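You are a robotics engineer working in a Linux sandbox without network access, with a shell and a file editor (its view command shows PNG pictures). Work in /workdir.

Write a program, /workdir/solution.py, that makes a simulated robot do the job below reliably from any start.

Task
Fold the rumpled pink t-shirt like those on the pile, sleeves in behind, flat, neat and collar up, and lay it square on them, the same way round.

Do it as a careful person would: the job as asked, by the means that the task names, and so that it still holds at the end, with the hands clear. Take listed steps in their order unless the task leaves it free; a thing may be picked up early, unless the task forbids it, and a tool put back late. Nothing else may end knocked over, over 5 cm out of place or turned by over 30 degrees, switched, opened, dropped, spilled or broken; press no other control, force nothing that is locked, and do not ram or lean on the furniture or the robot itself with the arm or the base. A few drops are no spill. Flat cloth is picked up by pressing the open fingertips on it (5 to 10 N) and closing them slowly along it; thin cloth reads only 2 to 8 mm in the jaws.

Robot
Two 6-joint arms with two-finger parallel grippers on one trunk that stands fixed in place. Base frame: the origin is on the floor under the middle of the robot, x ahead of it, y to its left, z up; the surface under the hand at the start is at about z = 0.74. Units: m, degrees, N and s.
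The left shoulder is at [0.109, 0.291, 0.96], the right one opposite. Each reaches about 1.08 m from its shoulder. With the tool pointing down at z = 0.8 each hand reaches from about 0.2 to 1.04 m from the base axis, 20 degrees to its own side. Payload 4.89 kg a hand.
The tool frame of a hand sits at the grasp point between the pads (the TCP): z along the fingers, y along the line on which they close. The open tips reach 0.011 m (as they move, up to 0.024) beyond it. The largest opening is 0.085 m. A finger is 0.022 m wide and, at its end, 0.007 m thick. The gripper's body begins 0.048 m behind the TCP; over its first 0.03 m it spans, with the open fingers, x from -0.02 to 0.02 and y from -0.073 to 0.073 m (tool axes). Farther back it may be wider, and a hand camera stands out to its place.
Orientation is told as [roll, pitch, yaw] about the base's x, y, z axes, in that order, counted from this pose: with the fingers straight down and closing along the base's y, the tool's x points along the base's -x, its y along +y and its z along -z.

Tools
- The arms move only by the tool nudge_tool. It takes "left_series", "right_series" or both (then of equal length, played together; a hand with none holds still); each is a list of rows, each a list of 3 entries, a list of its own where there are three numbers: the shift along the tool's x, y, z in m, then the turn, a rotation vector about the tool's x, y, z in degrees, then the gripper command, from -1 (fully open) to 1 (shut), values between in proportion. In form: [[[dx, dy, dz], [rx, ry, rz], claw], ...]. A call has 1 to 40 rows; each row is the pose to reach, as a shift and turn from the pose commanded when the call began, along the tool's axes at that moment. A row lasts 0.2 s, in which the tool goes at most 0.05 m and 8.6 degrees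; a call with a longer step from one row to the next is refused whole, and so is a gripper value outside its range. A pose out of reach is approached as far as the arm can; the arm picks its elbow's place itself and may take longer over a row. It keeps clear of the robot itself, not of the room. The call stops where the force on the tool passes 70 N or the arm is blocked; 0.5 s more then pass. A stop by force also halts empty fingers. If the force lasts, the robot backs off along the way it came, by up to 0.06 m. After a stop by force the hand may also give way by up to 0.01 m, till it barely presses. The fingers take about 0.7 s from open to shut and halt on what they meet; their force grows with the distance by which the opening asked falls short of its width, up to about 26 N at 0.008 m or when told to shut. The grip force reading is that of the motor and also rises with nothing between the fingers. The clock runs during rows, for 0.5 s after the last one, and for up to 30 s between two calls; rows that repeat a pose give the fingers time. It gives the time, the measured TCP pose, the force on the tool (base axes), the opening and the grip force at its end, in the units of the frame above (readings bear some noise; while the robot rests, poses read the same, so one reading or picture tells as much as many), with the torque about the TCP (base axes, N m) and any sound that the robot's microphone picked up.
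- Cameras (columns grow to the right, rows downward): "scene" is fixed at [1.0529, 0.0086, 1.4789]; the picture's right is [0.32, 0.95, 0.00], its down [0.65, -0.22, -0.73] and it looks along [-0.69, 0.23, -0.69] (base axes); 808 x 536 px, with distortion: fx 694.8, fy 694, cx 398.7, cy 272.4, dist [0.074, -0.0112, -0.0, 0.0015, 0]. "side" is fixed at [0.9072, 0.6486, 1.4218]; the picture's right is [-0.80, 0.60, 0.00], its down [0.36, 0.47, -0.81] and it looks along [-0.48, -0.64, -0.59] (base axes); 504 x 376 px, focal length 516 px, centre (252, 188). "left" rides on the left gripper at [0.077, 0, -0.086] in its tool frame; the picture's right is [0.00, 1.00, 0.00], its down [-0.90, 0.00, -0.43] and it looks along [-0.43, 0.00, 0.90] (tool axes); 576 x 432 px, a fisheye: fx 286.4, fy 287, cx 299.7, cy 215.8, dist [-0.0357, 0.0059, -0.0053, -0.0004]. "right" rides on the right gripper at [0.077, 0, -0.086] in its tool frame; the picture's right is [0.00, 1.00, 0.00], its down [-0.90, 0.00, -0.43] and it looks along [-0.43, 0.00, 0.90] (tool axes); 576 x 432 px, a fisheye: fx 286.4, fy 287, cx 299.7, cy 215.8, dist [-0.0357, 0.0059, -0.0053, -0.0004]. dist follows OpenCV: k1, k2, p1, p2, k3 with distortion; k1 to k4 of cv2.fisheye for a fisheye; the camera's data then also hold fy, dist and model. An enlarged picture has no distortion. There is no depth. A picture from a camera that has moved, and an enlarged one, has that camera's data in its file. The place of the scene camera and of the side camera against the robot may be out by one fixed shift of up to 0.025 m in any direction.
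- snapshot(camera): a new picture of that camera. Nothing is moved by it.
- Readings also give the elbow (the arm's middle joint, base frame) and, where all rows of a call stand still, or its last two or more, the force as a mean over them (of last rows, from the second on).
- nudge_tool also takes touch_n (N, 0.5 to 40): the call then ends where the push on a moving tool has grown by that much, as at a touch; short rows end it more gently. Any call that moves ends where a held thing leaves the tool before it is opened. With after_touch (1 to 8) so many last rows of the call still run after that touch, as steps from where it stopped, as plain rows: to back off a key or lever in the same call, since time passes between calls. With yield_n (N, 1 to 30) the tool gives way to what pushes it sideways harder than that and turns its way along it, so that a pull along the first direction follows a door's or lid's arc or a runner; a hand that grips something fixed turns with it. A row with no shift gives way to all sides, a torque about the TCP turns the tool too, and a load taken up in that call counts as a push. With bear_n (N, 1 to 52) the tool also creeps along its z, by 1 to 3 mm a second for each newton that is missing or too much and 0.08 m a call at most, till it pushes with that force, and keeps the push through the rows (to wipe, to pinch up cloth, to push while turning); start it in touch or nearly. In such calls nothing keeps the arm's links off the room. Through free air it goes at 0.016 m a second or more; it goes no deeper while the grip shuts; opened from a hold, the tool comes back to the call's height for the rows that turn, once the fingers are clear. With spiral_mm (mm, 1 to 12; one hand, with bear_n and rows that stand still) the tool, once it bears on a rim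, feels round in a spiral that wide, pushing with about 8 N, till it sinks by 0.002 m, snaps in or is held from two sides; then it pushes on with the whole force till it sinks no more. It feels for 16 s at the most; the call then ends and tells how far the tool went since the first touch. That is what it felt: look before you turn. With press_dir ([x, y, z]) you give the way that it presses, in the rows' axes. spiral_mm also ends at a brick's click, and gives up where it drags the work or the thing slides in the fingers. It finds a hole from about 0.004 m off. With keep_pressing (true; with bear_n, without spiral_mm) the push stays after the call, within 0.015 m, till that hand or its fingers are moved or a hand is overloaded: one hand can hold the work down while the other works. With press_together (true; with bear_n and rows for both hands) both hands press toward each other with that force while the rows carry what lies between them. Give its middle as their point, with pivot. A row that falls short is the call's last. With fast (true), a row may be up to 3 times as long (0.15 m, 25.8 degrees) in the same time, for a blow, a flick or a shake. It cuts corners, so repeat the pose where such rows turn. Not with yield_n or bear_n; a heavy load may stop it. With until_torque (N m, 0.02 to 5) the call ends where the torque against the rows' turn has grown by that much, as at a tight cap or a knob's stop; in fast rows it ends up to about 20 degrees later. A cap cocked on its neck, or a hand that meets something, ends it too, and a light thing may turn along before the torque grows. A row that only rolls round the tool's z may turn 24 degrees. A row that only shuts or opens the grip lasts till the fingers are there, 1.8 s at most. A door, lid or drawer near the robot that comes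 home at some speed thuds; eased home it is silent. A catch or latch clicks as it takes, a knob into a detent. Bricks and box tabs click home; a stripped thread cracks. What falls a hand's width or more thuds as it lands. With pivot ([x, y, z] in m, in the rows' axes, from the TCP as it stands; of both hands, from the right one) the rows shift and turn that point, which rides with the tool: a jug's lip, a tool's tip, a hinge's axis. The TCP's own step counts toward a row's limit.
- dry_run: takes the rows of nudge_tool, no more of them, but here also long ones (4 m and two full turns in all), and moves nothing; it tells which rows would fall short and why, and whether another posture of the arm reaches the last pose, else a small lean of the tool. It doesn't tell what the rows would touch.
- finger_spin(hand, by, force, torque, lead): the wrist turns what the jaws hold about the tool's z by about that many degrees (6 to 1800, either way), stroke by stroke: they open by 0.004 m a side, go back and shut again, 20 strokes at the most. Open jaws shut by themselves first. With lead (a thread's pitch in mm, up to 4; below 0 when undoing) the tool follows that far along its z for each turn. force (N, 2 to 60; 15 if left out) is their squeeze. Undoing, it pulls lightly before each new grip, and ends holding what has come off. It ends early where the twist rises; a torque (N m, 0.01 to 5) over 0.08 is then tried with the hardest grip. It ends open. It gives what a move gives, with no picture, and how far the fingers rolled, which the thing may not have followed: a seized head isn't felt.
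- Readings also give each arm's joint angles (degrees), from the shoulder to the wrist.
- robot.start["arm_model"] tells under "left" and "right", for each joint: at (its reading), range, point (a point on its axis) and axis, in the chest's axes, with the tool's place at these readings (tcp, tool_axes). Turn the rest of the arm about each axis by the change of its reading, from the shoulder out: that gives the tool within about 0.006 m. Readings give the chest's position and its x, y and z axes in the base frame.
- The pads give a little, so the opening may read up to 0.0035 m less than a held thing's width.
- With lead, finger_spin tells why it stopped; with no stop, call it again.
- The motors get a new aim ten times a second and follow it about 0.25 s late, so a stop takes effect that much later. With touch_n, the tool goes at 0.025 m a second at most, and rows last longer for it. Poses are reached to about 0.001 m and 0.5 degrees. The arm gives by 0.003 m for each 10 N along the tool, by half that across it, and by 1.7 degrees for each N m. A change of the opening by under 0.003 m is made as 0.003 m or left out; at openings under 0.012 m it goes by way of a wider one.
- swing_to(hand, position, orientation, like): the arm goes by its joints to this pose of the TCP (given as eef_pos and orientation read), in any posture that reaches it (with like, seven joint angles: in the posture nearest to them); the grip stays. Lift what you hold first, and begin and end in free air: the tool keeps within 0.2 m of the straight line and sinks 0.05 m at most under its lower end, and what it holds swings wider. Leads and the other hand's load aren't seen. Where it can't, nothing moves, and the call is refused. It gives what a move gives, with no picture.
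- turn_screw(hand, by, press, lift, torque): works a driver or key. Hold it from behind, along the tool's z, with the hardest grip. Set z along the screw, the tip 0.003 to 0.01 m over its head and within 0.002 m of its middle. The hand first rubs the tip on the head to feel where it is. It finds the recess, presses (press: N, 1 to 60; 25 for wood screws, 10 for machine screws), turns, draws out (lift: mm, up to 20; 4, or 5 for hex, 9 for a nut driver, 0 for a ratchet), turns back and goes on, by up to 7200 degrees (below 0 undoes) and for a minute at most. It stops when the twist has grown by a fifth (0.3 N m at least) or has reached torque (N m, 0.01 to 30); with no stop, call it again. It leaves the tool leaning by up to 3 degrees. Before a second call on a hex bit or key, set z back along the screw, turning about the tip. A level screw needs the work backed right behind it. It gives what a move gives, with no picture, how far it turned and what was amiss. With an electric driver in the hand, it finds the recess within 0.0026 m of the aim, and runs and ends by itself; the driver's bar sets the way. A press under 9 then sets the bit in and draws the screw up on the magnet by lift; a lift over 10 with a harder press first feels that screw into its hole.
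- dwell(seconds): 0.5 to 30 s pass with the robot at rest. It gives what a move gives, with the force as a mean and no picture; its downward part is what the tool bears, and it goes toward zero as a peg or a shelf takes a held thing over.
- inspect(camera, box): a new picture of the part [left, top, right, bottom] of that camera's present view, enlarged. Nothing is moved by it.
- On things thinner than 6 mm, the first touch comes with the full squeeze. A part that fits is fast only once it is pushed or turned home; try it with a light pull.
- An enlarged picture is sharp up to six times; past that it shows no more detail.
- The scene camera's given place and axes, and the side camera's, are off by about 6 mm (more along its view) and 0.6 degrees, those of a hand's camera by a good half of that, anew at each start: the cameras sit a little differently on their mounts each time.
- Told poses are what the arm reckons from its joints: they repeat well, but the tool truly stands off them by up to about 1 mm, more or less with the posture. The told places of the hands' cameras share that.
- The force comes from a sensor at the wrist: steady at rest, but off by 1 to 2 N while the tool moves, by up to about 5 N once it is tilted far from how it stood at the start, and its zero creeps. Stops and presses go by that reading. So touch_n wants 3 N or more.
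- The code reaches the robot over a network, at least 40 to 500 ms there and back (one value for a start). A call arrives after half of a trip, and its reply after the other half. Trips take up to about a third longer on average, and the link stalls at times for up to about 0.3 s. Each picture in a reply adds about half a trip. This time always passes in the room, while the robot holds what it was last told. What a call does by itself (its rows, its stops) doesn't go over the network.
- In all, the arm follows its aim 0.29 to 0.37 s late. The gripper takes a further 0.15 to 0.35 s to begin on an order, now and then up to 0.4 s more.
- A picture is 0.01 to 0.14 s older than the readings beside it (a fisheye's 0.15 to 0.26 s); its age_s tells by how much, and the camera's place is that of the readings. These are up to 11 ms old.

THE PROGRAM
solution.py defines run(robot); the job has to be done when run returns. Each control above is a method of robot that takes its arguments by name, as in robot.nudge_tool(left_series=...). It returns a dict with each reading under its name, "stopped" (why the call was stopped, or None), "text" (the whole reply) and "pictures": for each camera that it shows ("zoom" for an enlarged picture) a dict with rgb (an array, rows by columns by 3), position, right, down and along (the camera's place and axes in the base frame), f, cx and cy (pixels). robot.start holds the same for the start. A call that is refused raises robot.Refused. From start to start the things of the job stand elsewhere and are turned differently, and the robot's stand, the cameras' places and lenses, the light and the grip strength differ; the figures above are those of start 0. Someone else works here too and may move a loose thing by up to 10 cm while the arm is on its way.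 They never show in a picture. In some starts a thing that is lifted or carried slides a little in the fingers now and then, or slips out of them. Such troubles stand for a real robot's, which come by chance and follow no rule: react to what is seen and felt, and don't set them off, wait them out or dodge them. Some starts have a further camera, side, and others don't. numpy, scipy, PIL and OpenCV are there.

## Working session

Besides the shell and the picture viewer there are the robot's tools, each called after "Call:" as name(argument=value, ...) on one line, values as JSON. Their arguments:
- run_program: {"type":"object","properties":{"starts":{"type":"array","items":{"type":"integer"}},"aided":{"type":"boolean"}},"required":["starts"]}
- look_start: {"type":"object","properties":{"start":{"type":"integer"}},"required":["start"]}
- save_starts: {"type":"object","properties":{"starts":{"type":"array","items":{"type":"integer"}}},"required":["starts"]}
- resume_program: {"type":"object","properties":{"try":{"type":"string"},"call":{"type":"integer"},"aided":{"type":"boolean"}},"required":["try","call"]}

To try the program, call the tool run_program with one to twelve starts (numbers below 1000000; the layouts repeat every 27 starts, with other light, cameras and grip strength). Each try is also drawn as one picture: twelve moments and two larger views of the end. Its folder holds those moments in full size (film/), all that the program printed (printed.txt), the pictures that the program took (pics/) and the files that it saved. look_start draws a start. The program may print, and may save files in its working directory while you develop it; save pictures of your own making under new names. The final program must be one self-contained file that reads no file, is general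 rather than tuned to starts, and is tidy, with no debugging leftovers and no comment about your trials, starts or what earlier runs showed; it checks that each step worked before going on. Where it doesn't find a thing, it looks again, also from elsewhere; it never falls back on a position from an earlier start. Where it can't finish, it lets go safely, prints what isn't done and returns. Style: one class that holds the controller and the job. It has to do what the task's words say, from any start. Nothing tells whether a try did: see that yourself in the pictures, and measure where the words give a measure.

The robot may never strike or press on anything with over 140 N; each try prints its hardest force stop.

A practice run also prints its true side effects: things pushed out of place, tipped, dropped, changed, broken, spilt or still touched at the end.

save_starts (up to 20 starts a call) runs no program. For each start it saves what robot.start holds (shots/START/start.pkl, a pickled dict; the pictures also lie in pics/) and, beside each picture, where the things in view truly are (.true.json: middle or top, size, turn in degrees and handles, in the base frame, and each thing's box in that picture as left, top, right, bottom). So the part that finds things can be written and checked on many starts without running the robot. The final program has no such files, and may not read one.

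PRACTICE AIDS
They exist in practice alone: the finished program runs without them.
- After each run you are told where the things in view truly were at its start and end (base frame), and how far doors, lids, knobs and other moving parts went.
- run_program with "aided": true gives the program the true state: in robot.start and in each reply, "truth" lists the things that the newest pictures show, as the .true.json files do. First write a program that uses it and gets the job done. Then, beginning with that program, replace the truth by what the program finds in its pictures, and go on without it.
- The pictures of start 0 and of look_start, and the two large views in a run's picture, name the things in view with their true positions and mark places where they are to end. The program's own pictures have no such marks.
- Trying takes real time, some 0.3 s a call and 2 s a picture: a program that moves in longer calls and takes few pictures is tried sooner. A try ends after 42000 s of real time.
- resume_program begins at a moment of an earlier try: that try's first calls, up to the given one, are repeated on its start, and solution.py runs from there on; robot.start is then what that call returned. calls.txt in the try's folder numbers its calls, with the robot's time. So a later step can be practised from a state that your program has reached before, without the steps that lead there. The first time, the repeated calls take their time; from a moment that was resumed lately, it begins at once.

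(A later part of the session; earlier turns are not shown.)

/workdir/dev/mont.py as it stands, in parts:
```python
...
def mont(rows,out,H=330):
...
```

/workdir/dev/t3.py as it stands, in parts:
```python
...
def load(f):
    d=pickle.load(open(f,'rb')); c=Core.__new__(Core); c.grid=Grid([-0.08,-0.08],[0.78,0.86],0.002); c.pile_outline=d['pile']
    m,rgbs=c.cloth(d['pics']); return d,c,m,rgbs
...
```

```bash
cd /workdir; cat dev/mont.py; for n in 0 1 2 3 4 6 9 13 14 16 22 25; do echo "=== $n"; grep -E "variant|near|keep .* state|fits|relay|FAILED|SHORT|^gap" runs/005_start$n/log.txt | sed -E 's/ \[\[.*//; s/ k ([0-9]) \[.*\] area/ k \1 area/' | cut -c1-150 | tr '\n' '|' | sed 's/  keep/\n keep/g'; echo; tail -1 runs/005_start$n/log.txt | cut -c1-40; done
```

```text
import sys,glob,cv2,numpy as np
def mont(rows,out,H=330):
    R=[]
    for files in rows:
        ims=[]
        for f in files:
            im=cv2.imread(f) if isinstance(f,str) else f
            im=cv2.resize(im,(int(im.shape[1]*H/im.shape[0]),H),interpolation=cv2.INTER_AREA)
            if isinstance(f,str): cv2.putText(im,f.split('_start')[-1][-26:],(2,12),0,.42,(0,255,255))
            ims.append(im)
        if ims: R.append(np.hstack(ims))
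    W=max(r.shape[1] for r in R)
    cv2.imwrite(out,np.vstack([np.pad(r,((0,0),(0,W-r.shape[1]),(0,0))) for r in R]))
if __name__=='__main__':
    H=int(sys.argv[1]); pat=sys.argv[2].split(',')
    mont([[f for p in pat for f in sorted(glob.glob(d+'/'+p))] for d in sys.argv[3:]],'/workdir/pics/a.png',H)
=== 0
variant 0 paired 0 collar 0 scoop 10 ideal 0.14|near 0.03 mid 0.245|
 keep 3 state 0.21|fits [42.4, 33.4, 6.1] k 2 area 0.030 white 0.0005|gap 0.4121|
 keep 6 state 0.47|fits [31.6, 5.6, 4.3] k 1 area 0.071 white 0.0006|relay hem far True way -1 gap 0.22399999999999998|gap 0.2803|
 keep 7 state 0.9|fits [10.0, 7.9, 7.8] k 1 area 0.136 white 0.0004|relay top far True way 1 gap 0.21413333333333334|gap 0.29029999999999995|   SHORT 0.069 ['left hand out of reach, approached as far as the arm can: row 5 (row 5: joint 3 at its end (1 is at the shoulder); short by 0.004 m a|   SHORT 0.409 ['left hand out of reach, approached as far as the arm can: row 1 (row 1: joint 3 at its end (1 is at the shoulder); short by 0.046 m a|
 keep 8 state 0.93|fits [11.2, 9.7, 7.9] k 2 area 0.137 white 0.0086|   SHORT 0.069 ['left hand out of reach, approached as far as the arm can: row 1 (row 1: joint 3 at its end (1 is at the shoulder); short by 0.01 m an|FAILED|
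 keep 9 state 0.93|fits [10.6, 9.3, 8.1] k 0 area 0.141 white 0.0014|strip length 0.431 width 0.281 collar near False|
pile 0.17721489071846008 0.7051017880439
=== 1
variant 1 paired 1 collar 0 scoop 25 ideal 0.17|near 0.03 mid 0.245|
 keep 3 state 0.21|fits [42.5, 33.8, 7.3] k 2 area 0.030 white 0.0000|gap 0.4744|
 keep 6 state 0.63|fits [28.1, 5.7, 5.4] k 1 area 0.096 white 0.0000|relay top far True way -1 gap 0.30507465923466487|gap 0.38439999999999996|
 keep 7 state 0.73|fits [25.9, 9.7, 7.0] k 2 area 0.110 white 0.0008|FAILED|
 keep 8 state 0.72|fits [25.6, 10.4, 7.2] k 2 area 0.110 white 0.0015|relay top far False way -1 gap 0.3185687698321738|gap 0.3941|
 keep 9 state 0.74|fits [25.5, 9.6, 8.4] k 1 area 0.113 white 0.0012|gap 0.39339999999999997|
 keep 12 state 0.4|fits [35.2, 12.0, 5.5] k 2 area 0.060 white 0.0000|gap 0.4091|
 keep 15 state 0.44|fits [33.9, 9.4, 5.3] k 2 area 0.066 white 0.0000|relay top far True way -1 gap 0.2281012579644709|gap 0.30629999999999996|
let go    t=240.5 real=7876 | l [0.07, 0
=== 2
variant 2 paired 0 collar 1 scoop 18 ideal 0.155|near 0.03 mid 0.32799999999999996|
 keep 3 state 0.21|fits [42.3, 33.3, 5.7] k 2 area 0.031 white 0.0000|gap 0.44499999999999995|
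 keep 6 state 0.54|fits [31.3, 4.3, 4.2] k 1 area 0.082 white 0.0001|relay top far True way -1 gap 0.23986666666666667|gap 0.30200000000000005|
 keep 7 state 0.75|fits [23.2, 8.8, 6.7] k 2 area 0.113 white 0.0040|relay top far False way 1 gap 0.25284612777950766|gap 0.3299|   SHORT 0.067 ['left hand out of reach, approached as far as the arm can: row 5 (row 5: joint 3 at its end (1 is at the shoulder); short by 0.004 m a|   SHORT 0.429 ['left hand out of reach, approached as far as the arm can: row 1 (row 1: joint 3 at its end (1 is at the shoulder); short by 0.046 m a|
 keep 8 state 0.9|fits [14.4, 12.2, 10.0] k 2 area 0.136 white 0.0021|   SHORT 0.247 ['left hand out of reach, approached as far as the arm can: row 4 (row 4: joint 3 at its end (1 is at the shoulder); short by 0.009 m a|gap 0.4514|
 keep 11 state 0.63|fits [28.2, 6.7, 5.7] k 1 area 0.095 white 0.0002|relay top far True way -1 gap 0.23986666666666667|gap 0.31399999999999995|
 keep 12 state 0.84|fits [14.6, 7.8, 6.7] k 1 area 0.130 white 0.0059|relay top far False way 1 gap 0.2271225635622071|gap 0.3056|   SHORT 0.064 ['left hand out of reach, approached as far as the arm can: row 6 (row 6: joint 3 at its end (1 is at the shoulder); short by 0.065 m a|   SHORT 0.432 ['left hand out of reach, approached as far as the arm can: row 1 (row 1: joint 3 at its end (1 is at the shoulder); short by 0.046 m a|
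 keep 13 state 0.94|fits [12.3, 10.0, 9.4] k 1 area 0.137 white 0.0002|   SHORT 0.252 ['left hand out of reach, approached as far as the arm can: row 4 (row 4: joint 3 at its end (1 is at the shoulder); short by 0.009 m a|   SHORT 0.084 ['left hand out of reach, approached as far as the arm can: row 5 (row 5: joint 6 at its end (1 is at the shoulder); short by 0.005 m a|FAILED|
drop      t=194.0 real=5557 | l [0.352, 
=== 3
variant 3 paired 1 collar 1 scoop 10 ideal 0.14|near 0.11999999999999998 mid 0.245|
 keep 3 state 0.21|fits [43.1, 34.7, 10.3] k 2 area 0.027 white 0.0000|gap 0.39660800340986596|
 keep 6 state 0.52|fits [33.8, 6.9, 6.1] k 1 area 0.077 white 0.0000|relay top far True way -1 gap 0.33220282887562536|gap 0.4073346482466975|
 keep 7 state 0.69|fits [26.9, 9.0, 8.5] k 1 area 0.102 white 0.0001|relay hem far True way -1 gap 0.22399999999999998|gap 0.29019285641774173|
 keep 8 state 0.92|fits [11.2, 8.6, 7.5] k 1 area 0.137 white 0.0040|relay top far True way -1 gap 0.21413333333333334|gap 0.2916050202597293|
 keep 9 state 0.81|fits [23.7, 10.7, 9.4] k 1 area 0.121 white 0.0000|gap 0.3881214168670681|
 keep 12 state 0.5|fits [33.0, 10.0, 4.6] k 2 area 0.074 white 0.0000|relay top far True way -1 gap 0.25374706862679763|gap 0.3243098837187765|
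 keep 13 state 0.43|fits [34.0, 12.7, 3.9] k 2 area 0.061 white 0.0000|relay top far False way -1 gap 0.2929419543428704|gap 0.36900207310489613|
let go    t=241.4 real=7412 | l [0.184, 
=== 4
variant 4 paired 0 collar 0 scoop 25 ideal 0.17|near 0.03 mid 0.3439999723434448|
 keep 3 state 0.21|fits [42.5, 33.8, 6.9] k 2 area 0.030 white 0.0000|gap 0.42350000000000004|
 keep 6 state 0.53|fits [31.5, 4.2, 4.2] k 1 area 0.079 white 0.0003|relay top far True way -1 gap 0.25284612777950766|gap 0.3175|
 keep 7 state 0.73|fits [24.0, 10.1, 6.1] k 2 area 0.109 white 0.0041|relay top far False way 1 gap 0.2656|gap 0.3277|   SHORT 0.072 ['right hand out of reach, approached as far as the arm can: row 4 (row 4: joint 3 at its end (1 is at the shoulder); short by 0.004 m |   SHORT 0.423 ['left hand out of reach, approached as far as the arm can: row 1 (row 1: joint 3 at its end (1 is at the shoulder); short by 0.035 m a|
 keep 8 state 0.84|fits [17.9, 15.9, 14.3] k 1 area 0.123 white 0.0020|FAILED|   SHORT 0.407 ['right hand out of reach, approached as far as the arm can: row 1 (row 1: joint 3 at its end (1 is at the shoulder); short by 0.057 m |
 keep 9 state 0.84|fits [18.9, 13.2, 9.4] k 2 area 0.115 white 0.0152|gap 0.4331|
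 keep 12 state 0.54|fits [31.8, 5.5, 4.8] k 1 area 0.082 white 0.0002|FAILED|
 keep 13 state 0.54|fits [31.5, 6.2, 4.6] k 1 area 0.081 white 0.0000|relay hem far True way -1 gap 0.19280000000000003|gap 0.24020000000000002|
let go    t=201.6 real=5581 | l [0.007, 
=== 6
variant 5 paired 1 collar 0 scoop 18 ideal 0.155|near 0.03 mid 0.32399999141693114|
 keep 3 state 0.21|fits [42.5, 33.8, 6.9] k 2 area 0.030 white 0.0000|gap 0.4165|
 keep 6 state 0.57|fits [30.2, 4.9, 4.7] k 1 area 0.086 white 0.0000|relay top far True way -1 gap 0.23986666666666667|gap 0.3165|
 keep 7 state 0.83|fits [17.2, 9.2, 7.9] k 1 area 0.126 white 0.0024|gap 0.39549999999999996|
 keep 10 state 0.5|fits [33.0, 10.2, 4.4] k 2 area 0.074 white 0.0000|relay top far True way -1 gap 0.21464543246330553|gap 0.28659999999999997|
 keep 11 state 0.89|fits [12.0, 10.1, 8.4] k 2 area 0.136 white 0.0037|relay top far False way 1 gap 0.23986666666666667|gap 0.31349999999999995|   SHORT 0.067 ['left hand out of reach, approached as far as the arm can: row 5 (row 5: joint 3 at its end (1 is at the shoulder); short by 0.005 m a|   SHORT 0.422 ['left hand out of reach, approached as far as the arm can: row 1 (row 1: joint 3 at its end (1 is at the shoulder); short by 0.046 m a|
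 keep 12 state 0.92|fits [21.1, 17.8, 16.6] k 1 area 0.129 white 0.0003|   SHORT 0.371 ['left hand out of reach, approached as far as the arm can: row 1 (row 1: joint 3 at its end (1 is at the shoulder); short by 0.01 m an|FAILED|   SHORT 0.400 ['right hand out of reach, approached as far as the arm can: row 1 (row 1: joint 3 at its end (1 is at the shoulder); short by 0.057 m |
 keep 13 state 0.92|fits [17.1, 14.8, 13.7] k 1 area 0.134 white 0.0001|   SHORT 0.256 ['right hand out of reach, approached as far as the arm can: row 4 (row 4: joint 3 at its end (1 is at the shoulder); short by 0.013 m |gap 0.47869999999999996|
let go    t=218.1 real=7580 | l [0.036, 
=== 9
variant 6 paired 0 collar 1 scoop 10 ideal 0.14|near 0.11999999999999998 mid 0.2959999942779541|
 keep 3 state 0.21|fits [42.4, 33.5, 7.0] k 2 area 0.029 white 0.0000|gap 0.452|
 keep 6 state 0.53|fits [31.7, 6.3, 4.7] k 1 area 0.080 white 0.0000|relay top far True way -1 gap 0.21413333333333334|gap 0.2922|
 keep 7 state 0.59|fits [30.9, 12.4, 6.1] k 2 area 0.089 white 0.0000|relay top far False way -1 gap 0.2271225635622071|gap 0.30289999999999995|
 keep 8 state 0.64|fits [28.4, 13.1, 6.1] k 2 area 0.096 white 0.0000|FAILED|
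 keep 9 state 0.61|fits [28.3, 14.8, 5.4] k 2 area 0.095 white 0.0000|relay top far False way -1 gap 0.25284612777950766|gap 0.3315|
 keep 10 state 0.74|fits [24.9, 10.8, 8.4] k 2 area 0.113 white 0.0001|relay top far False way -1 gap 0.25284612777950766|gap 0.3285|
 keep 11 state 0.76|fits [24.5, 13.3, 9.5] k 2 area 0.117 white 0.0000|gap 0.4033|
let go    t=207.7 real=6332 | l [0.127, 
=== 13
variant 7 paired 1 collar 1 scoop 25 ideal 0.17|near 0.03 mid 0.245|
 keep 3 state 0.21|fits [42.7, 34.2, 8.2] k 2 area 0.029 white 0.0000|gap 0.44339999999999996|
 keep 6 state 0.54|fits [31.3, 3.9, 3.2] k 1 area 0.078 white 0.0000|relay top far True way -1 gap 0.2656|gap 0.3257|
 keep 7 state 0.61|fits [29.6, 14.7, 5.0] k 2 area 0.091 white 0.0008|relay top far False way -1 gap 0.27857113413987045|gap 0.35729999999999995|
 keep 8 state 0.73|fits [24.2, 10.3, 7.6] k 2 area 0.108 white 0.0033|relay top far False way 1 gap 0.291736159222283|gap 0.36799999999999994|   SHORT 0.072 ['left hand out of reach, approached as far as the arm can: row 4 (row 4: joint 3 at its end (1 is at the shoulder); short by 0.006 m a|   SHORT 0.408 ['left hand out of reach, approached as far as the arm can: row 1 (row 1: joint 3 at its end (1 is at the shoulder); short by 0.046 m a|
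 keep 9 state 0.86|fits [17.1, 10.9, 9.1] k 2 area 0.126 white 0.0000|   SHORT 0.069 ['right hand out of reach, approached as far as the arm can: row 1 (row 1: joint 3 at its end (1 is at the shoulder); short by 0.011 m |FAILED|   SHORT 0.387 ['left hand out of reach, approached as far as the arm can: row 1 (row 1: joint 3 at its end (1 is at the shoulder); short by 0.058 m a|
 keep 10 state 0.86|fits [17.2, 11.5, 10.2] k 1 area 0.131 white 0.0000|   SHORT 0.222 ['left hand out of reach, approached as far as the arm can: row 4 (row 4: joint 3 at its end (1 is at the shoulder); short by 0.013 m a|gap 0.41559999999999997|
 keep 13 state 0.38|fits [36.3, 16.7, 4.5] k 2 area 0.054 white 0.0000|gap 0.3853|
let go    t=216.1 real=7365 | l [0.037, 
=== 14
variant 8 paired 0 collar 0 scoop 18 ideal 0.155|near 0.03 mid 0.276|
 keep 3 state 0.21|fits [42.4, 33.5, 6.2] k 2 area 0.031 white 0.0000|gap 0.4215|
 keep 6 state 0.55|fits [33.2, 4.1, 4.0] k 1 area 0.079 white 0.0000|relay top far True way -1 gap 0.20247195166556947|gap 0.26239999999999997|
 keep 7 state 0.79|fits [14.7, 11.1, 7.4] k 2 area 0.115 white 0.0029|relay top far False way 1 gap 0.23986666666666667|gap 0.3153|   SHORT 0.069 ['left hand out of reach, approached as far as the arm can: row 5 (row 5: joint 3 at its end (1 is at the shoulder); short by 0.009 m a|   SHORT 0.438 ['left hand out of reach, approached as far as the arm can: row 1 (row 1: joint 3 at its end (1 is at the shoulder); short by 0.035 m a|
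 keep 8 state 0.91|fits [21.2, 11.7, 10.5] k 1 area 0.104 white 0.0000|   SHORT 0.248 ['left hand out of reach, approached as far as the arm can: row 4 (row 4: joint 3 at its end (1 is at the shoulder); short by 0.009 m a|   SHORT 0.201 ['right hand out of reach, approached as far as the arm can: row 5 (row 5: joint 3 at its end (1 is at the shoulder); short by 0.025 m |   SHORT 0.308 ['left hand out of reach, approached as far as the arm can: row 2 (row 2: joint 3 at its end (1 is at the shoulder); short by 0.041 m a|gap 0.44719999999999993|
 keep 11 state 0.72|fits [27.1, 6.6, 6.5] k 1 area 0.104 white 0.0000|relay hem far True way -1 gap 0.22399999999999998|gap 0.2918|
 keep 12 state 0.82|fits [14.1, 9.9, 7.1] k 2 area 0.120 white 0.0000|relay top far True way 1 gap 0.2271225635622071|gap 0.3020999999999999|   SHORT 0.053 ['left hand out of reach, approached as far as the arm can: row 6 (row 6: joint 3 at its end (1 is at the shoulder); short by 0.054 m a|   SHORT 0.442 ['left hand out of reach, approached as far as the arm can: row 1 (row 1: joint 3 at its end (1 is at the shoulder); short by 0.035 m a|
 keep 13 state 0.96|fits [33.3, 4.6, 3.9] k 1 area 0.083 white 0.0000|relay top far True way -1 gap 0.23986666666666667|gap 0.3127|
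let go    t=195.6 real=6825 | l [0.075, 
=== 16
variant 9 paired 1 collar 0 scoop 10 ideal 0.14|near 0.03 mid 0.2660874629020691|
 keep 3 state 0.21|fits [42.3, 33.3, 6.3] k 2 area 0.029 white 0.0000|   SHORT 0.377 ['right hand out of reach, approached as far as the arm can: row 5 (row 5: the arm would meet the other arm; short by 0.015 m and 0.0 d|   SHORT 0.450 ['left hand out of reach, approached as far as the arm can: row 1 (row 1: the arm would meet the other arm; short by 0.079 m and 14.0 d|FAILED|   SHORT 0.464 ['right hand out of reach, approached as far as the arm can: row 2 (row 2: the arm would meet the other arm; short by 0.115 m and 9.0 d|
 keep 5 state 0.24|fits [40.2, 27.1, 2.5] k 2 area 0.038 white 0.0000|   SHORT 0.422 ['left hand out of reach, approached as far as the arm can: row 6 (row 6: the arm would meet the other arm; short by 0.035 m and 0.0 de|   SHORT 0.452 ['left hand out of reach, approached as far as the arm can: row 1 (row 1: the arm would meet the other arm; short by 0.066 m and 16.0 d|FAILED|   SHORT 0.487 ['right hand out of reach, approached as far as the arm can: row 2 (row 2: the arm would meet the other arm; short by 0.097 m and 10.0 |
 keep 7 state 0.25|fits [40.1, 26.6, 3.2] k 2 area 0.038 white 0.0000|   SHORT 0.455 ['right hand out of reach, approached as far as the arm can: row 5 (row 5: joint 3 at its end (1 is at the shoulder); short by 0.022 m |   SHORT 0.434 ['left hand out of reach, approached as far as the arm can: row 1 (row 1: the arm would meet the other arm; short by 0.047 m and 9.0 de|FAILED|   SHORT 0.520 ['right hand out of reach, approached as far as the arm can: row 2 (row 2: the arm would meet the other arm; short by 0.104 m and 8.0 d|
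 keep 9 state 0.29|fits [38.8, 23.1, 4.6] k 2 area 0.043 white 0.0000|   SHORT 0.443 ['left hand out of reach, approached as far as the arm can: row 1 (row 1: the arm would meet the other arm; short by 0.086 m and 13.0 d|FAILED|   SHORT 0.520 ['right hand out of reach, approached as far as the arm can: row 2 (row 2: the arm would meet the other arm; short by 0.104 m and 8.0 d|
 keep 10 state 0.29|fits [38.8, 23.0, 4.7] k 2 area 0.043 white 0.0000|   SHORT 0.444 ['left hand out of reach, approached as far as the arm can: row 1 (row 1: the arm would meet the other arm; short by 0.086 m and 13.0 d|FAILED|   SHORT 0.520 ['right hand out of reach, approached as far as the arm can: row 2 (row 2: the arm would meet the other arm; short by 0.104 m and 8.0 d|
 keep 11 state 0.29|fits [38.8, 23.1, 4.5] k 2 area 0.043 white 0.0000|   SHORT 0.444 ['left hand out of reach, approached as far as the arm can: row 1 (row 1: the arm would meet the other arm; short by 0.086 m and 13.0 d|FAILED|   SHORT 0.520 ['right hand out of reach, approached as far as the arm can: row 2 (row 2: the arm would meet the other arm; short by 0.104 m and 8.0 d|
 keep 12 state 0.29|fits [38.8, 23.1, 4.3] k 2 area 0.043 white 0.0000|   SHORT 0.444 ['left hand out of reach, approached as far as the arm can: row 1 (row 1: the arm would meet the other arm; short by 0.086 m and 13.0 d|FAILED|
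drop      t=100.9 real=1510 | l [0.189, 
=== 22
variant 10 paired 0 collar 1 scoop 25 ideal 0.17|near 0.21000000000000005 mid 0.30400001049041747|
 keep 3 state 0.21|fits [42.2, 33.0, 5.2] k 2 area 0.027 white 0.0000|gap 0.3868|
 keep 6 state 0.41|fits [34.8, 10.6, 5.5] k 2 area 0.060 white 0.0000|gap 0.38060000000000005|
 keep 9 state 0.42|fits [34.7, 14.5, 4.6] k 2 area 0.062 white 0.0000|relay top far True way -1 gap 0.25340841052761753|gap 0.3262999999999999|
 keep 10 state 0.42|fits [35.3, 22.0, 4.2] k 2 area 0.061 white 0.0000|relay top far True way -1 gap 0.30507465923466487|gap 0.3851|
 keep 11 state 0.75|fits [25.1, 7.9, 7.4] k 1 area 0.112 white 0.0016|relay top far False way -1 gap 0.27857113413987045|gap 0.3559|
 keep 12 state 0.77|fits [24.7, 8.4, 8.2] k 1 area 0.115 white 0.0008|relay top far False way -1 gap 0.27857113413987045|gap 0.35509999999999997|
 keep 13 state 0.78|fits [24.5, 8.8, 8.8] k 1 area 0.118 white 0.0016|relay top far False way -1 gap 0.27857113413987045|gap 0.3558|
let go    t=230.4 real=7793 | l [0.27, 0
=== 25
variant 11 paired 1 collar 1 scoop 18 ideal 0.155|near 0.10999999999999999 mid 0.32399999999999995|
 keep 3 state 0.21|fits [42.4, 33.4, 6.2] k 2 area 0.030 white 0.0000|gap 0.40149999999999997|
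 keep 6 state 0.49|fits [32.4, 5.9, 5.3] k 1 area 0.073 white 0.0000|relay top far True way -1 gap 0.20247195166556947|gap 0.279|
 keep 7 state 0.73|fits [17.6, 13.5, 7.3] k 2 area 0.111 white 0.0000|relay top far False way -1 gap 0.21464543246330553|gap 0.2913|
 keep 8 state 0.71|fits [23.2, 13.7, 10.1] k 2 area 0.108 white 0.0000|gap 0.402|
 keep 11 state 0.4|fits [35.3, 13.9, 5.6] k 2 area 0.060 white 0.0000|gap 0.4023|
 keep 14 state 0.62|fits [29.5, 8.4, 6.3] k 2 area 0.095 white 0.0000|relay top far True way -1 gap 0.2660336755611127|gap 0.346|
 keep 15 state 0.71|fits [24.6, 6.7, 5.6] k 1 area 0.110 white 0.0020|relay hem far True way -1 gap 0.22399999999999998|gap 0.2875|
let go    t=231.2 real=7872 | l [0.089, 
```

```bash
cd /workdir; cat > dev/st.py <<'E'
import sys,glob,cv2,numpy as np
sys.path.insert(0,'/workdir/dev')
from mont import mont
rows=[]
for d in sys.argv[2:]:
    row=[]
    for f in sorted(glob.glob(d+'/k*_state.jpg'))[1:]+sorted(glob.glob(d+'/k*_side.jpg'))+sorted(glob.glob(d+'/k*_packet.jpg')):
        z=f.replace('_state','_zplan')
        im=cv2.imread(z) if z!=f and glob.glob(z) else cv2.imread(f)[:,:470]
        im=im[40:,90:].copy()
        cv2.putText(im,f.split('_start')[-1][:-4],(2,20),0,.7,(0,255,255),2)
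        row.append(im)
    rows.append(row)
mont(rows,'/workdir/pics/a.png',int(sys.argv[1]))
E
python3 dev/st.py 320 runs/005_start{1,2,3,4}
```

```text
(no output)
```

View /workdir/pics/a.png

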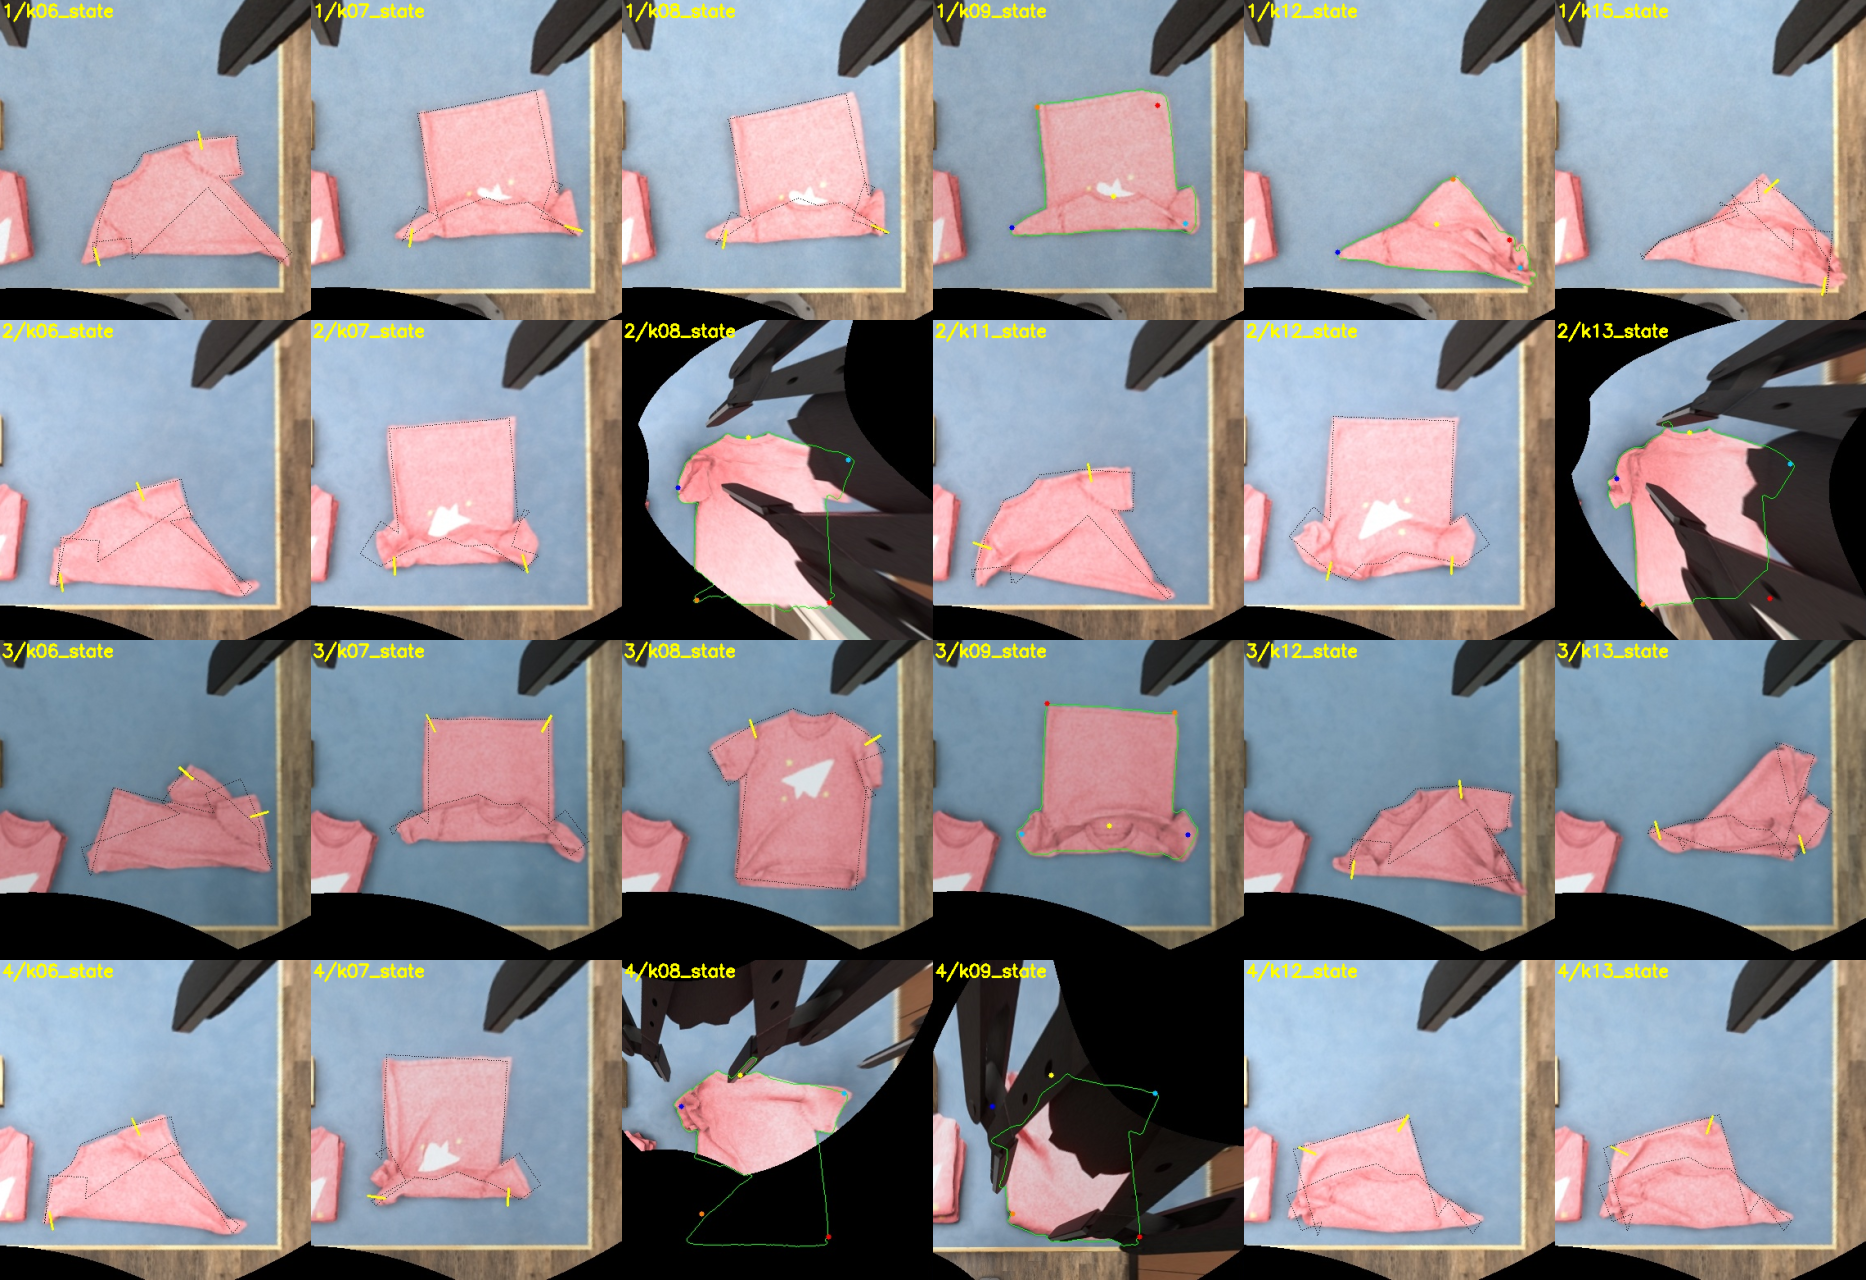

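```bash
cd /workdir; python3 dev/st.py 300 runs/005_start{0,6,9,13}; cp pics/a.png pics/b.png; python3 dev/st.py 300 runs/005_start{14,22,25}
```

```text
(no output)
```

View /workdir/pics/b.png

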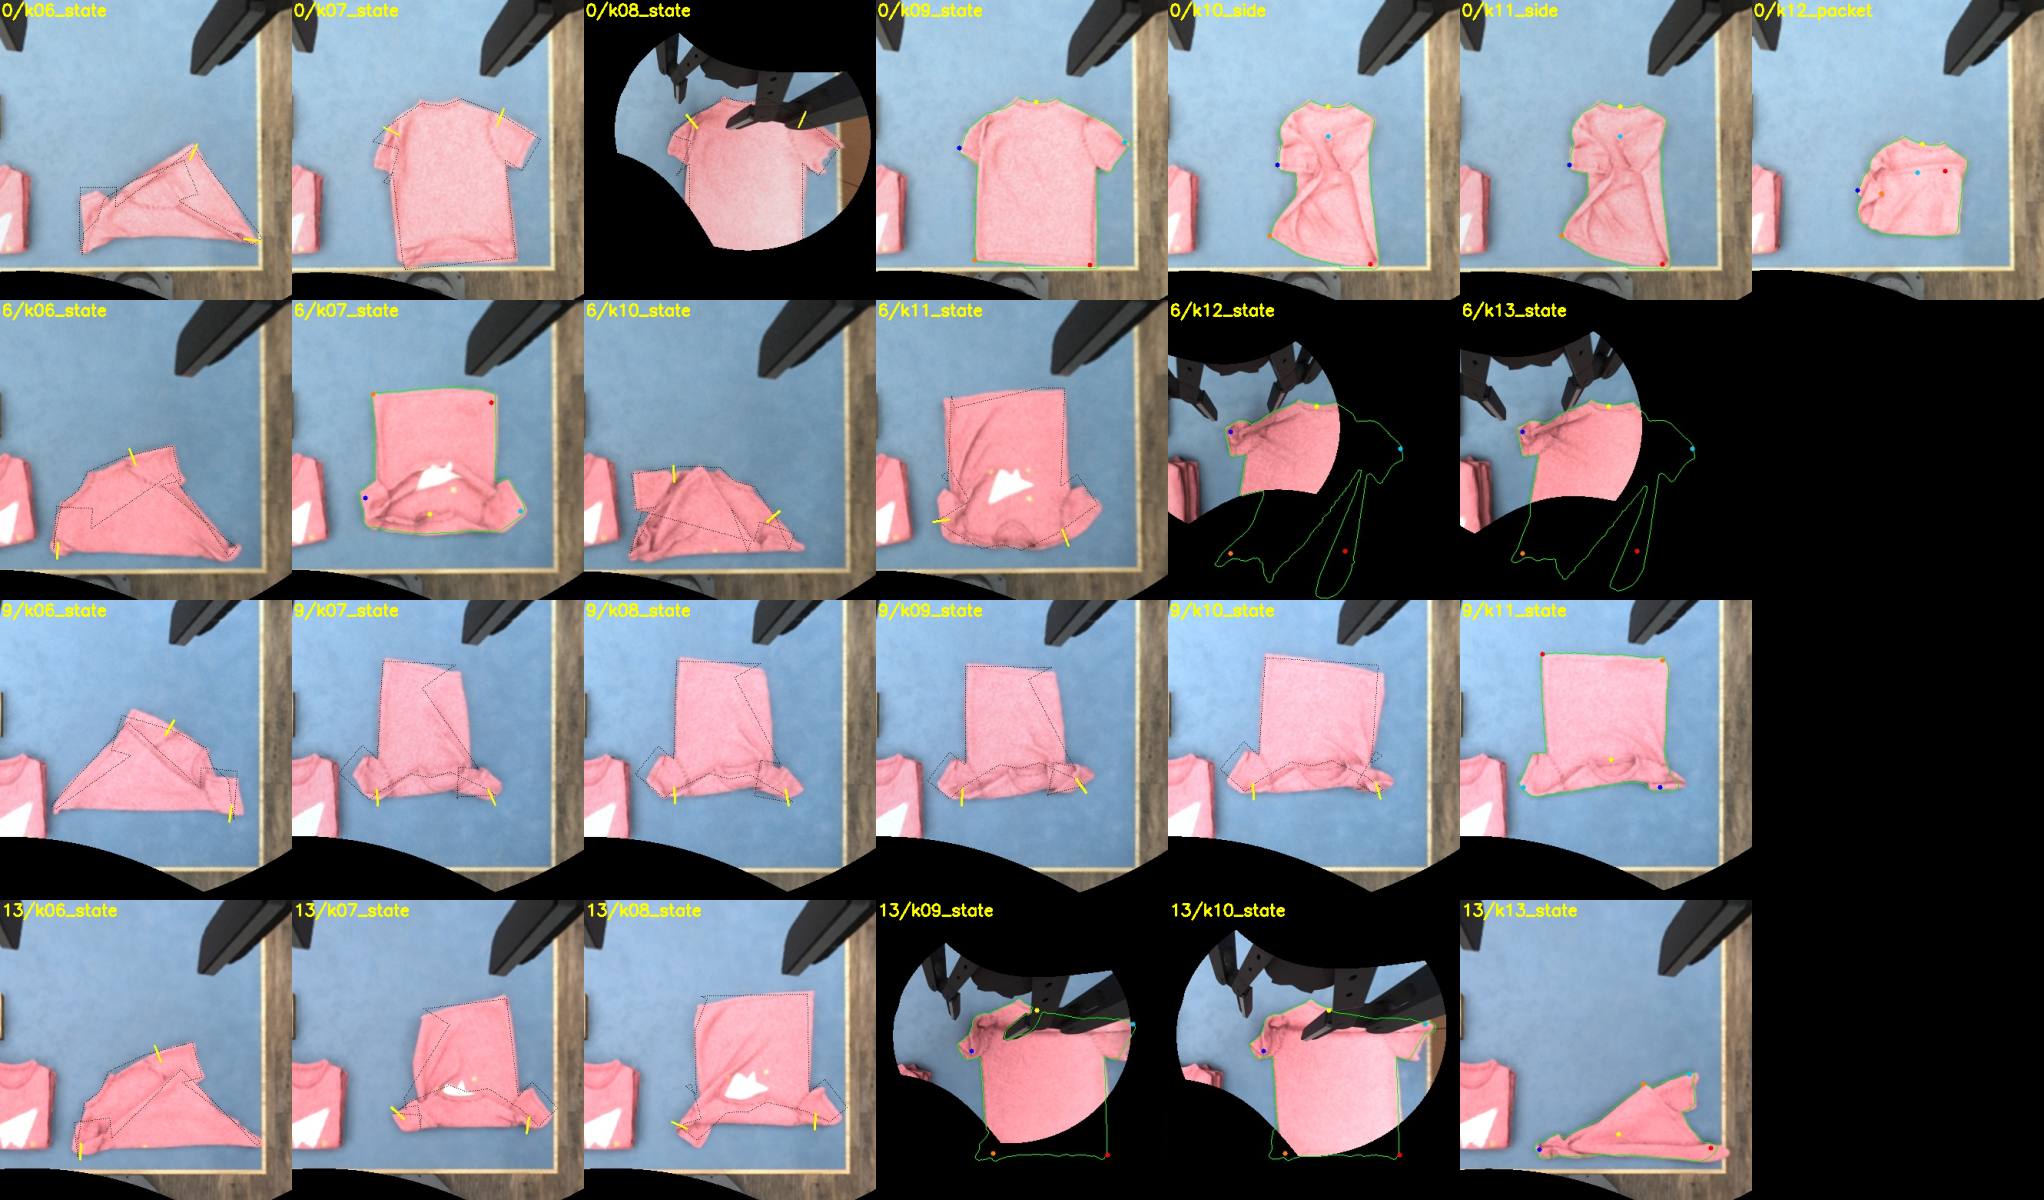

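View /workdir/pics/a.png

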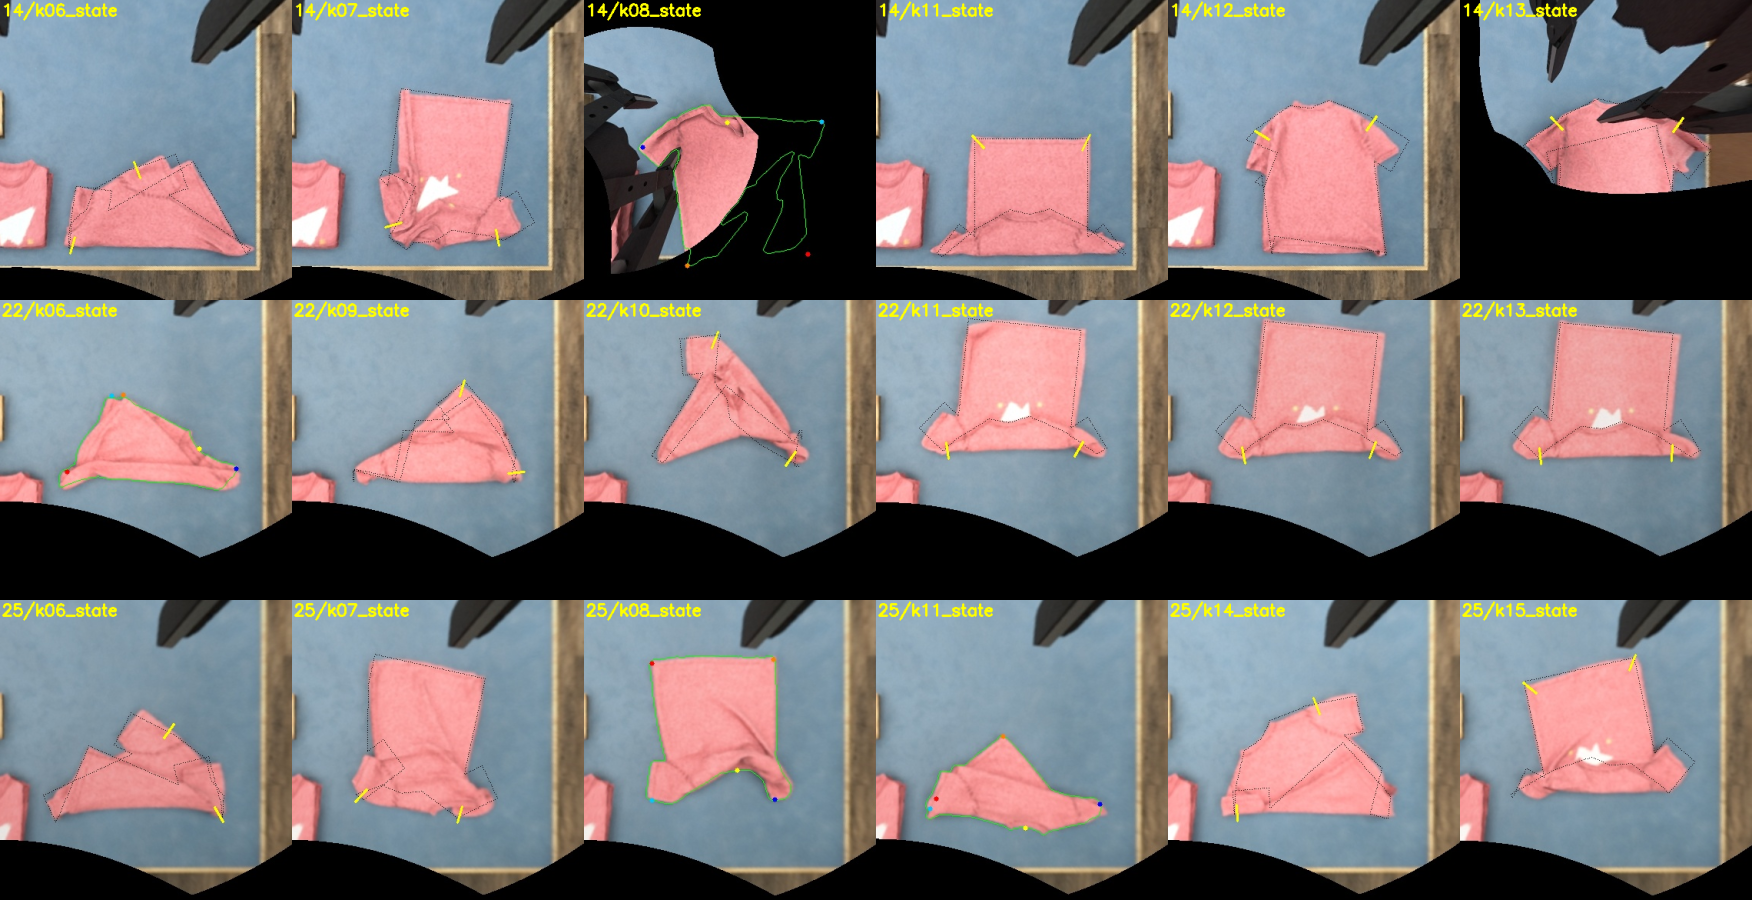

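```bash
cd /workdir; ls runs/005_start0 runs/005_start0/film; sed -n '/keep 9 state/,$p' runs/005_start0/log.txt | cut -c1-220; python3 - <<'E'
import pickle,cv2,numpy as np,glob,sys
sys.path.insert(0,'dev')
from mont import mont
r=[]
for f in ['k14_carry','k15_pile','k12_packet']:
    d=pickle.load(open(f'runs/005_start0/{f}.pkl','rb'))
    r+= [p['rgb'][...,::-1].copy() for p in d['pics']]
mont([r[:3],r[3:]],'pics/a.png',450)
E
```

```text
runs/005_start0:
calls.txt
film
film.png
k00_calib.pkl
k01_calib.pkl
k02_calib.pkl
k03_state.jpg
k03_state.pkl
k04_tip.jpg
k04_tip.pkl
k05_tip.jpg
k05_tip.pkl
k06_state.jpg
k06_state.pkl
k06_zplan.jpg
k07_state.jpg
k07_state.pkl
k07_zplan.jpg
k08_state.jpg
k08_state.pkl
k08_zplan.jpg
k09_state.jpg
k09_state.pkl
k10_side.jpg
k10_side.pkl
k11_side.jpg
k11_side.pkl
k12_packet.jpg
k12_packet.pkl
k13_pile.pkl
k14_carry.pkl
k15_pile.pkl
log.txt
pics
printed.txt
solution.py

runs/005_start0/film:
00_0s.png
01_14s.png
02_34s.png
03_48s.png
04_68s.png
05_81s.png
06_105s.png
07_118s.png
08_146s.png
09_165s.png
10_192s.png
11_203s.png
  keep 9 state 0.93 [[0.011, 0.122, 0.006], [0.024, 0.422, 0.008], [0.316, 0.462, 0.001], [0.33, 0.032, 0.013], [0.435, 0.263, 0.002]]
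fits [10.6, 9.3, 8.1] k 0 [0.232, 0.254, 4.681] area 0.141 white 0.0014
side 1 corner [ 0.16  -0.003] edge 0.157 cuff [0.189 0.259]
side -1 corner [0.157 0.007] edge 0.160 cuff [0.171 0.229]
pinch     t=127.7 real=2970 | l [0.251, 0.418, 0.028] F[0.5, -2.2, 6.6] w0.0026 g5 | r [0.27, 0.069, 0.026] F[0.4, 0.3, 5.5] w0.0026 g26 
side      t=132.0 real=3241 | l [0.251, 0.418, 0.028] F[0.4, -1.6, 6.5] w0.0026 g5 | r [0.286, 0.246, 0.033] F[1.2, -1.5, 0.8] w0.0026 g25 
let go    t=134.1 real=3328 | l [0.251, 0.419, 0.028] F[0.9, -1.6, 6.6] w0.0026 g5 | r [0.287, 0.265, 0.104] F[1.0, -0.2, -0.4] w0.0248 g0 
aside     t=136.4 real=3413 | l [0.251, 0.419, 0.028] F[0.3, -0.4, 7.2] w0.0026 g5 | r [0.249, 0.016, 0.152] F[0.3, -0.1, 0.7] w0.0248 g0 
side      t=139.2 real=3579 | l [0.257, 0.278, 0.031] F[-0.6, 0.6, 1.5] w0.0026 g4 | r [0.249, 0.017, 0.152] F[1.1, 0.3, 0.7] w0.0248 g0 
let go    t=142.1 real=3706 | l [0.255, 0.259, 0.101] F[-0.3, 0.1, -0.1] w0.0248 g0 | r [0.249, 0.017, 0.152] F[-0.3, -0.2, 1.3] w0.0248 g0 
look      t=146.0 real=3715 | l [0.296, 0.439, 0.457] F[0.2, -0.1, -0.6] w0.0851 g0 | r [0.279, 0.048, 0.459] F[0.7, -0.6, -0.1] w0.0851 g0 
  keep 10 side 0.62 [[0.014, 0.153, 0.008], [0.087, 0.415, 0.005], [0.271, 0.395, 0.01], [0.345, 0.262, 0.02], [0.423, 0.262, 0.002]]
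pinch     t=151.6 real=3770 | l [0.042, 0.417, 0.026] F[0.0, 0.9, -0.1] w0.0000 g21 | r [0.025, 0.106, 0.024] F[-0.1, -0.6, 0.0] w0.0000 g19 
side      t=153.6 real=3792 | l [0.042, 0.417, 0.026] F[-0.5, 0.5, 0.5] w0.0000 g21 | r [0.023, 0.224, 0.032] F[1.0, -0.4, 0.4] w0.0000 g19 
let go    t=155.8 real=3846 | l [0.042, 0.417, 0.026] F[0.0, 0.0, 0.1] w0.0000 g21 | r [0.023, 0.243, 0.102] F[1.1, -0.8, 0.8] w0.0248 g0 
aside     t=157.3 real=3852 | l [0.042, 0.417, 0.026] F[0.6, 0.4, -0.2] w0.0000 g21 | r [-0.015, -0.007, 0.152] F[0.3, 0.1, 0.6] w0.0248 g0 
side      t=159.4 real=3874 | l [0.036, 0.294, 0.033] F[-0.9, -0.1, 0.7] w0.0000 g22 | r [-0.015, -0.006, 0.152] F[1.0, -0.6, 0.7] w0.0248 g0 
let go    t=161.4 real=3926 | l [0.035, 0.275, 0.102] F[-0.3, -0.2, 0.2] w0.0248 g0 | r [-0.015, -0.006, 0.152] F[0.1, 0.3, 1.2] w0.0248 g0 
look      t=164.6 real=3935 | l [0.296, 0.438, 0.458] F[-0.5, 0.4, 0.3] w0.0851 g0 | r [0.278, 0.048, 0.461] F[0.3, -1.1, 0.2] w0.0851 g0 
  keep 11 side 0.62 [[0.014, 0.153, 0.008], [0.087, 0.415, 0.005], [0.271, 0.395, 0.01], [0.345, 0.262, 0.02], [0.423, 0.262, 0.002]]
strip length 0.431 width 0.281 collar near False
pinch     t=169.9 real=4050 | l [0.043, 0.344, 0.028] F[0.2, 0.5, 0.3] w0.0026 g26 | r [0.008, 0.2, 0.029] F[0.3, 0.6, 2.6] w0.0020 g26 
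half      t=174.1 real=4289 | l [0.238, 0.34, 0.041] F[-0.7, -0.3, -0.1] w0.0026 g26 | r [0.265, 0.195, 0.04] F[-0.9, -0.4, 0.7] w0.0020 g26 
let go    t=176.2 real=4401 | l [0.264, 0.339, 0.111] F[-0.1, 0.3, -0.6] w0.0297 g0 | r [0.291, 0.193, 0.111] F[-0.5, 0.0, 0.2] w0.0300 g0 
look      t=179.1 real=4412 | l [0.295, 0.44, 0.457] F[-0.7, 0.0, -0.1] w0.0851 g0 | r [0.278, 0.048, 0.459] F[0.5, -0.2, 1.1] w0.0851 g0 
  keep 12 packet 0.39 [[0.256, 0.177, 0.016], [0.197, 0.343, 0.035], [0.205, 0.405, 0.01], [0.251, 0.248, 0.009], [0.325, 0.236, 0.002]]
packet 0.256 x 0.270
pile      t=181.5 real=4420 | l [0.17, 0.675, 0.31] F[0.0, 0.3, -0.2] w0.0851 g0 | r [0.278, 0.049, 0.458] F[0.3, -1.1, 0.1] w0.0851 g0 
  keep 13 pile 0.39 [[0.256, 0.177, 0.016], [0.197, 0.343, 0.035], [0.205, 0.405, 0.01], [0.251, 0.248, 0.009], [0.325, 0.236, 0.002]]
pile 0.15322397649288177 0.696681022644043 0.21109414100646973 0.18055734038352966 2.7263150215148926
          t=183.0 real=4425 | l [0.17, 0.674, 0.31] F[0.1, -0.1, 0.5] w0.0851 g0 | r [0.13, 0.0, 0.4] F[0.1, -0.2, 0.2] w0.0851 g0 
pinch     t=187.7 real=4512 | l [0.093, 0.278, 0.029] F[0.4, -1.2, 2.4] w0.0040 g26 | r [0.13, 0.0, 0.399] F[0.4, 0.1, 0.1] w0.0851 g0 
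carry     t=191.8 real=4720 | l [0.281, 0.703, 0.308] F[-0.2, 0.0, -0.2] w0.0036 g26 | r [0.13, 0.0, 0.399] F[0.3, -1.1, 1.0] w0.0851 g0 
  keep 14 carry 0.14 [[0.305, 0.75, 0.071], [0.267, 0.639, 0.103], [0.35, 0.695, 0.043], [0.258, 0.769, 0.043], [0.276, 0.666, 0.039]]
place     t=195.4 real=4952 | l [0.045, 0.692, 0.078] F[1.0, -0.3, 1.1] w0.0036 g26 | r [0.13, 0.0, 0.399] F[-0.1, -1.4, 0.6] w0.0851 g0 
let go    t=197.4 real=5020 | l [0.018, 0.691, 0.147] F[-0.1, -0.2, 0.5] w0.0409 g0 | r [0.13, -0.0, 0.399] F[1.0, -0.8, 0.1] w0.0851 g0 
          t=199.5 real=5026 | l [0.02, 0.691, 0.347] F[0.0, 0.4, 0.4] w0.0409 g0 | r [0.13, 0.0, 0.399] F[0.6, -0.8, 0.5] w0.0851 g0 
pile      t=202.2 real=5034 | l [0.169, 0.673, 0.309] F[-0.1, 0.1, -0.3] w0.0851 g0 | r [0.13, 0.0, 0.399] F[0.7, -1.1, 0.1] w0.0851 g0 
  keep 15 pile 0.31 [[0.242, 0.788, 0.048], [0.199, 0.635, 0.06], [0.304, 0.676, 0.048], [0.257, 0.793, 0.001], [0.269, 0.667, 0.044]]
pile 0.17721489071846008 0.7051017880439758 0.26817232370376587 0.2127113789319992 25.346181869506836
```

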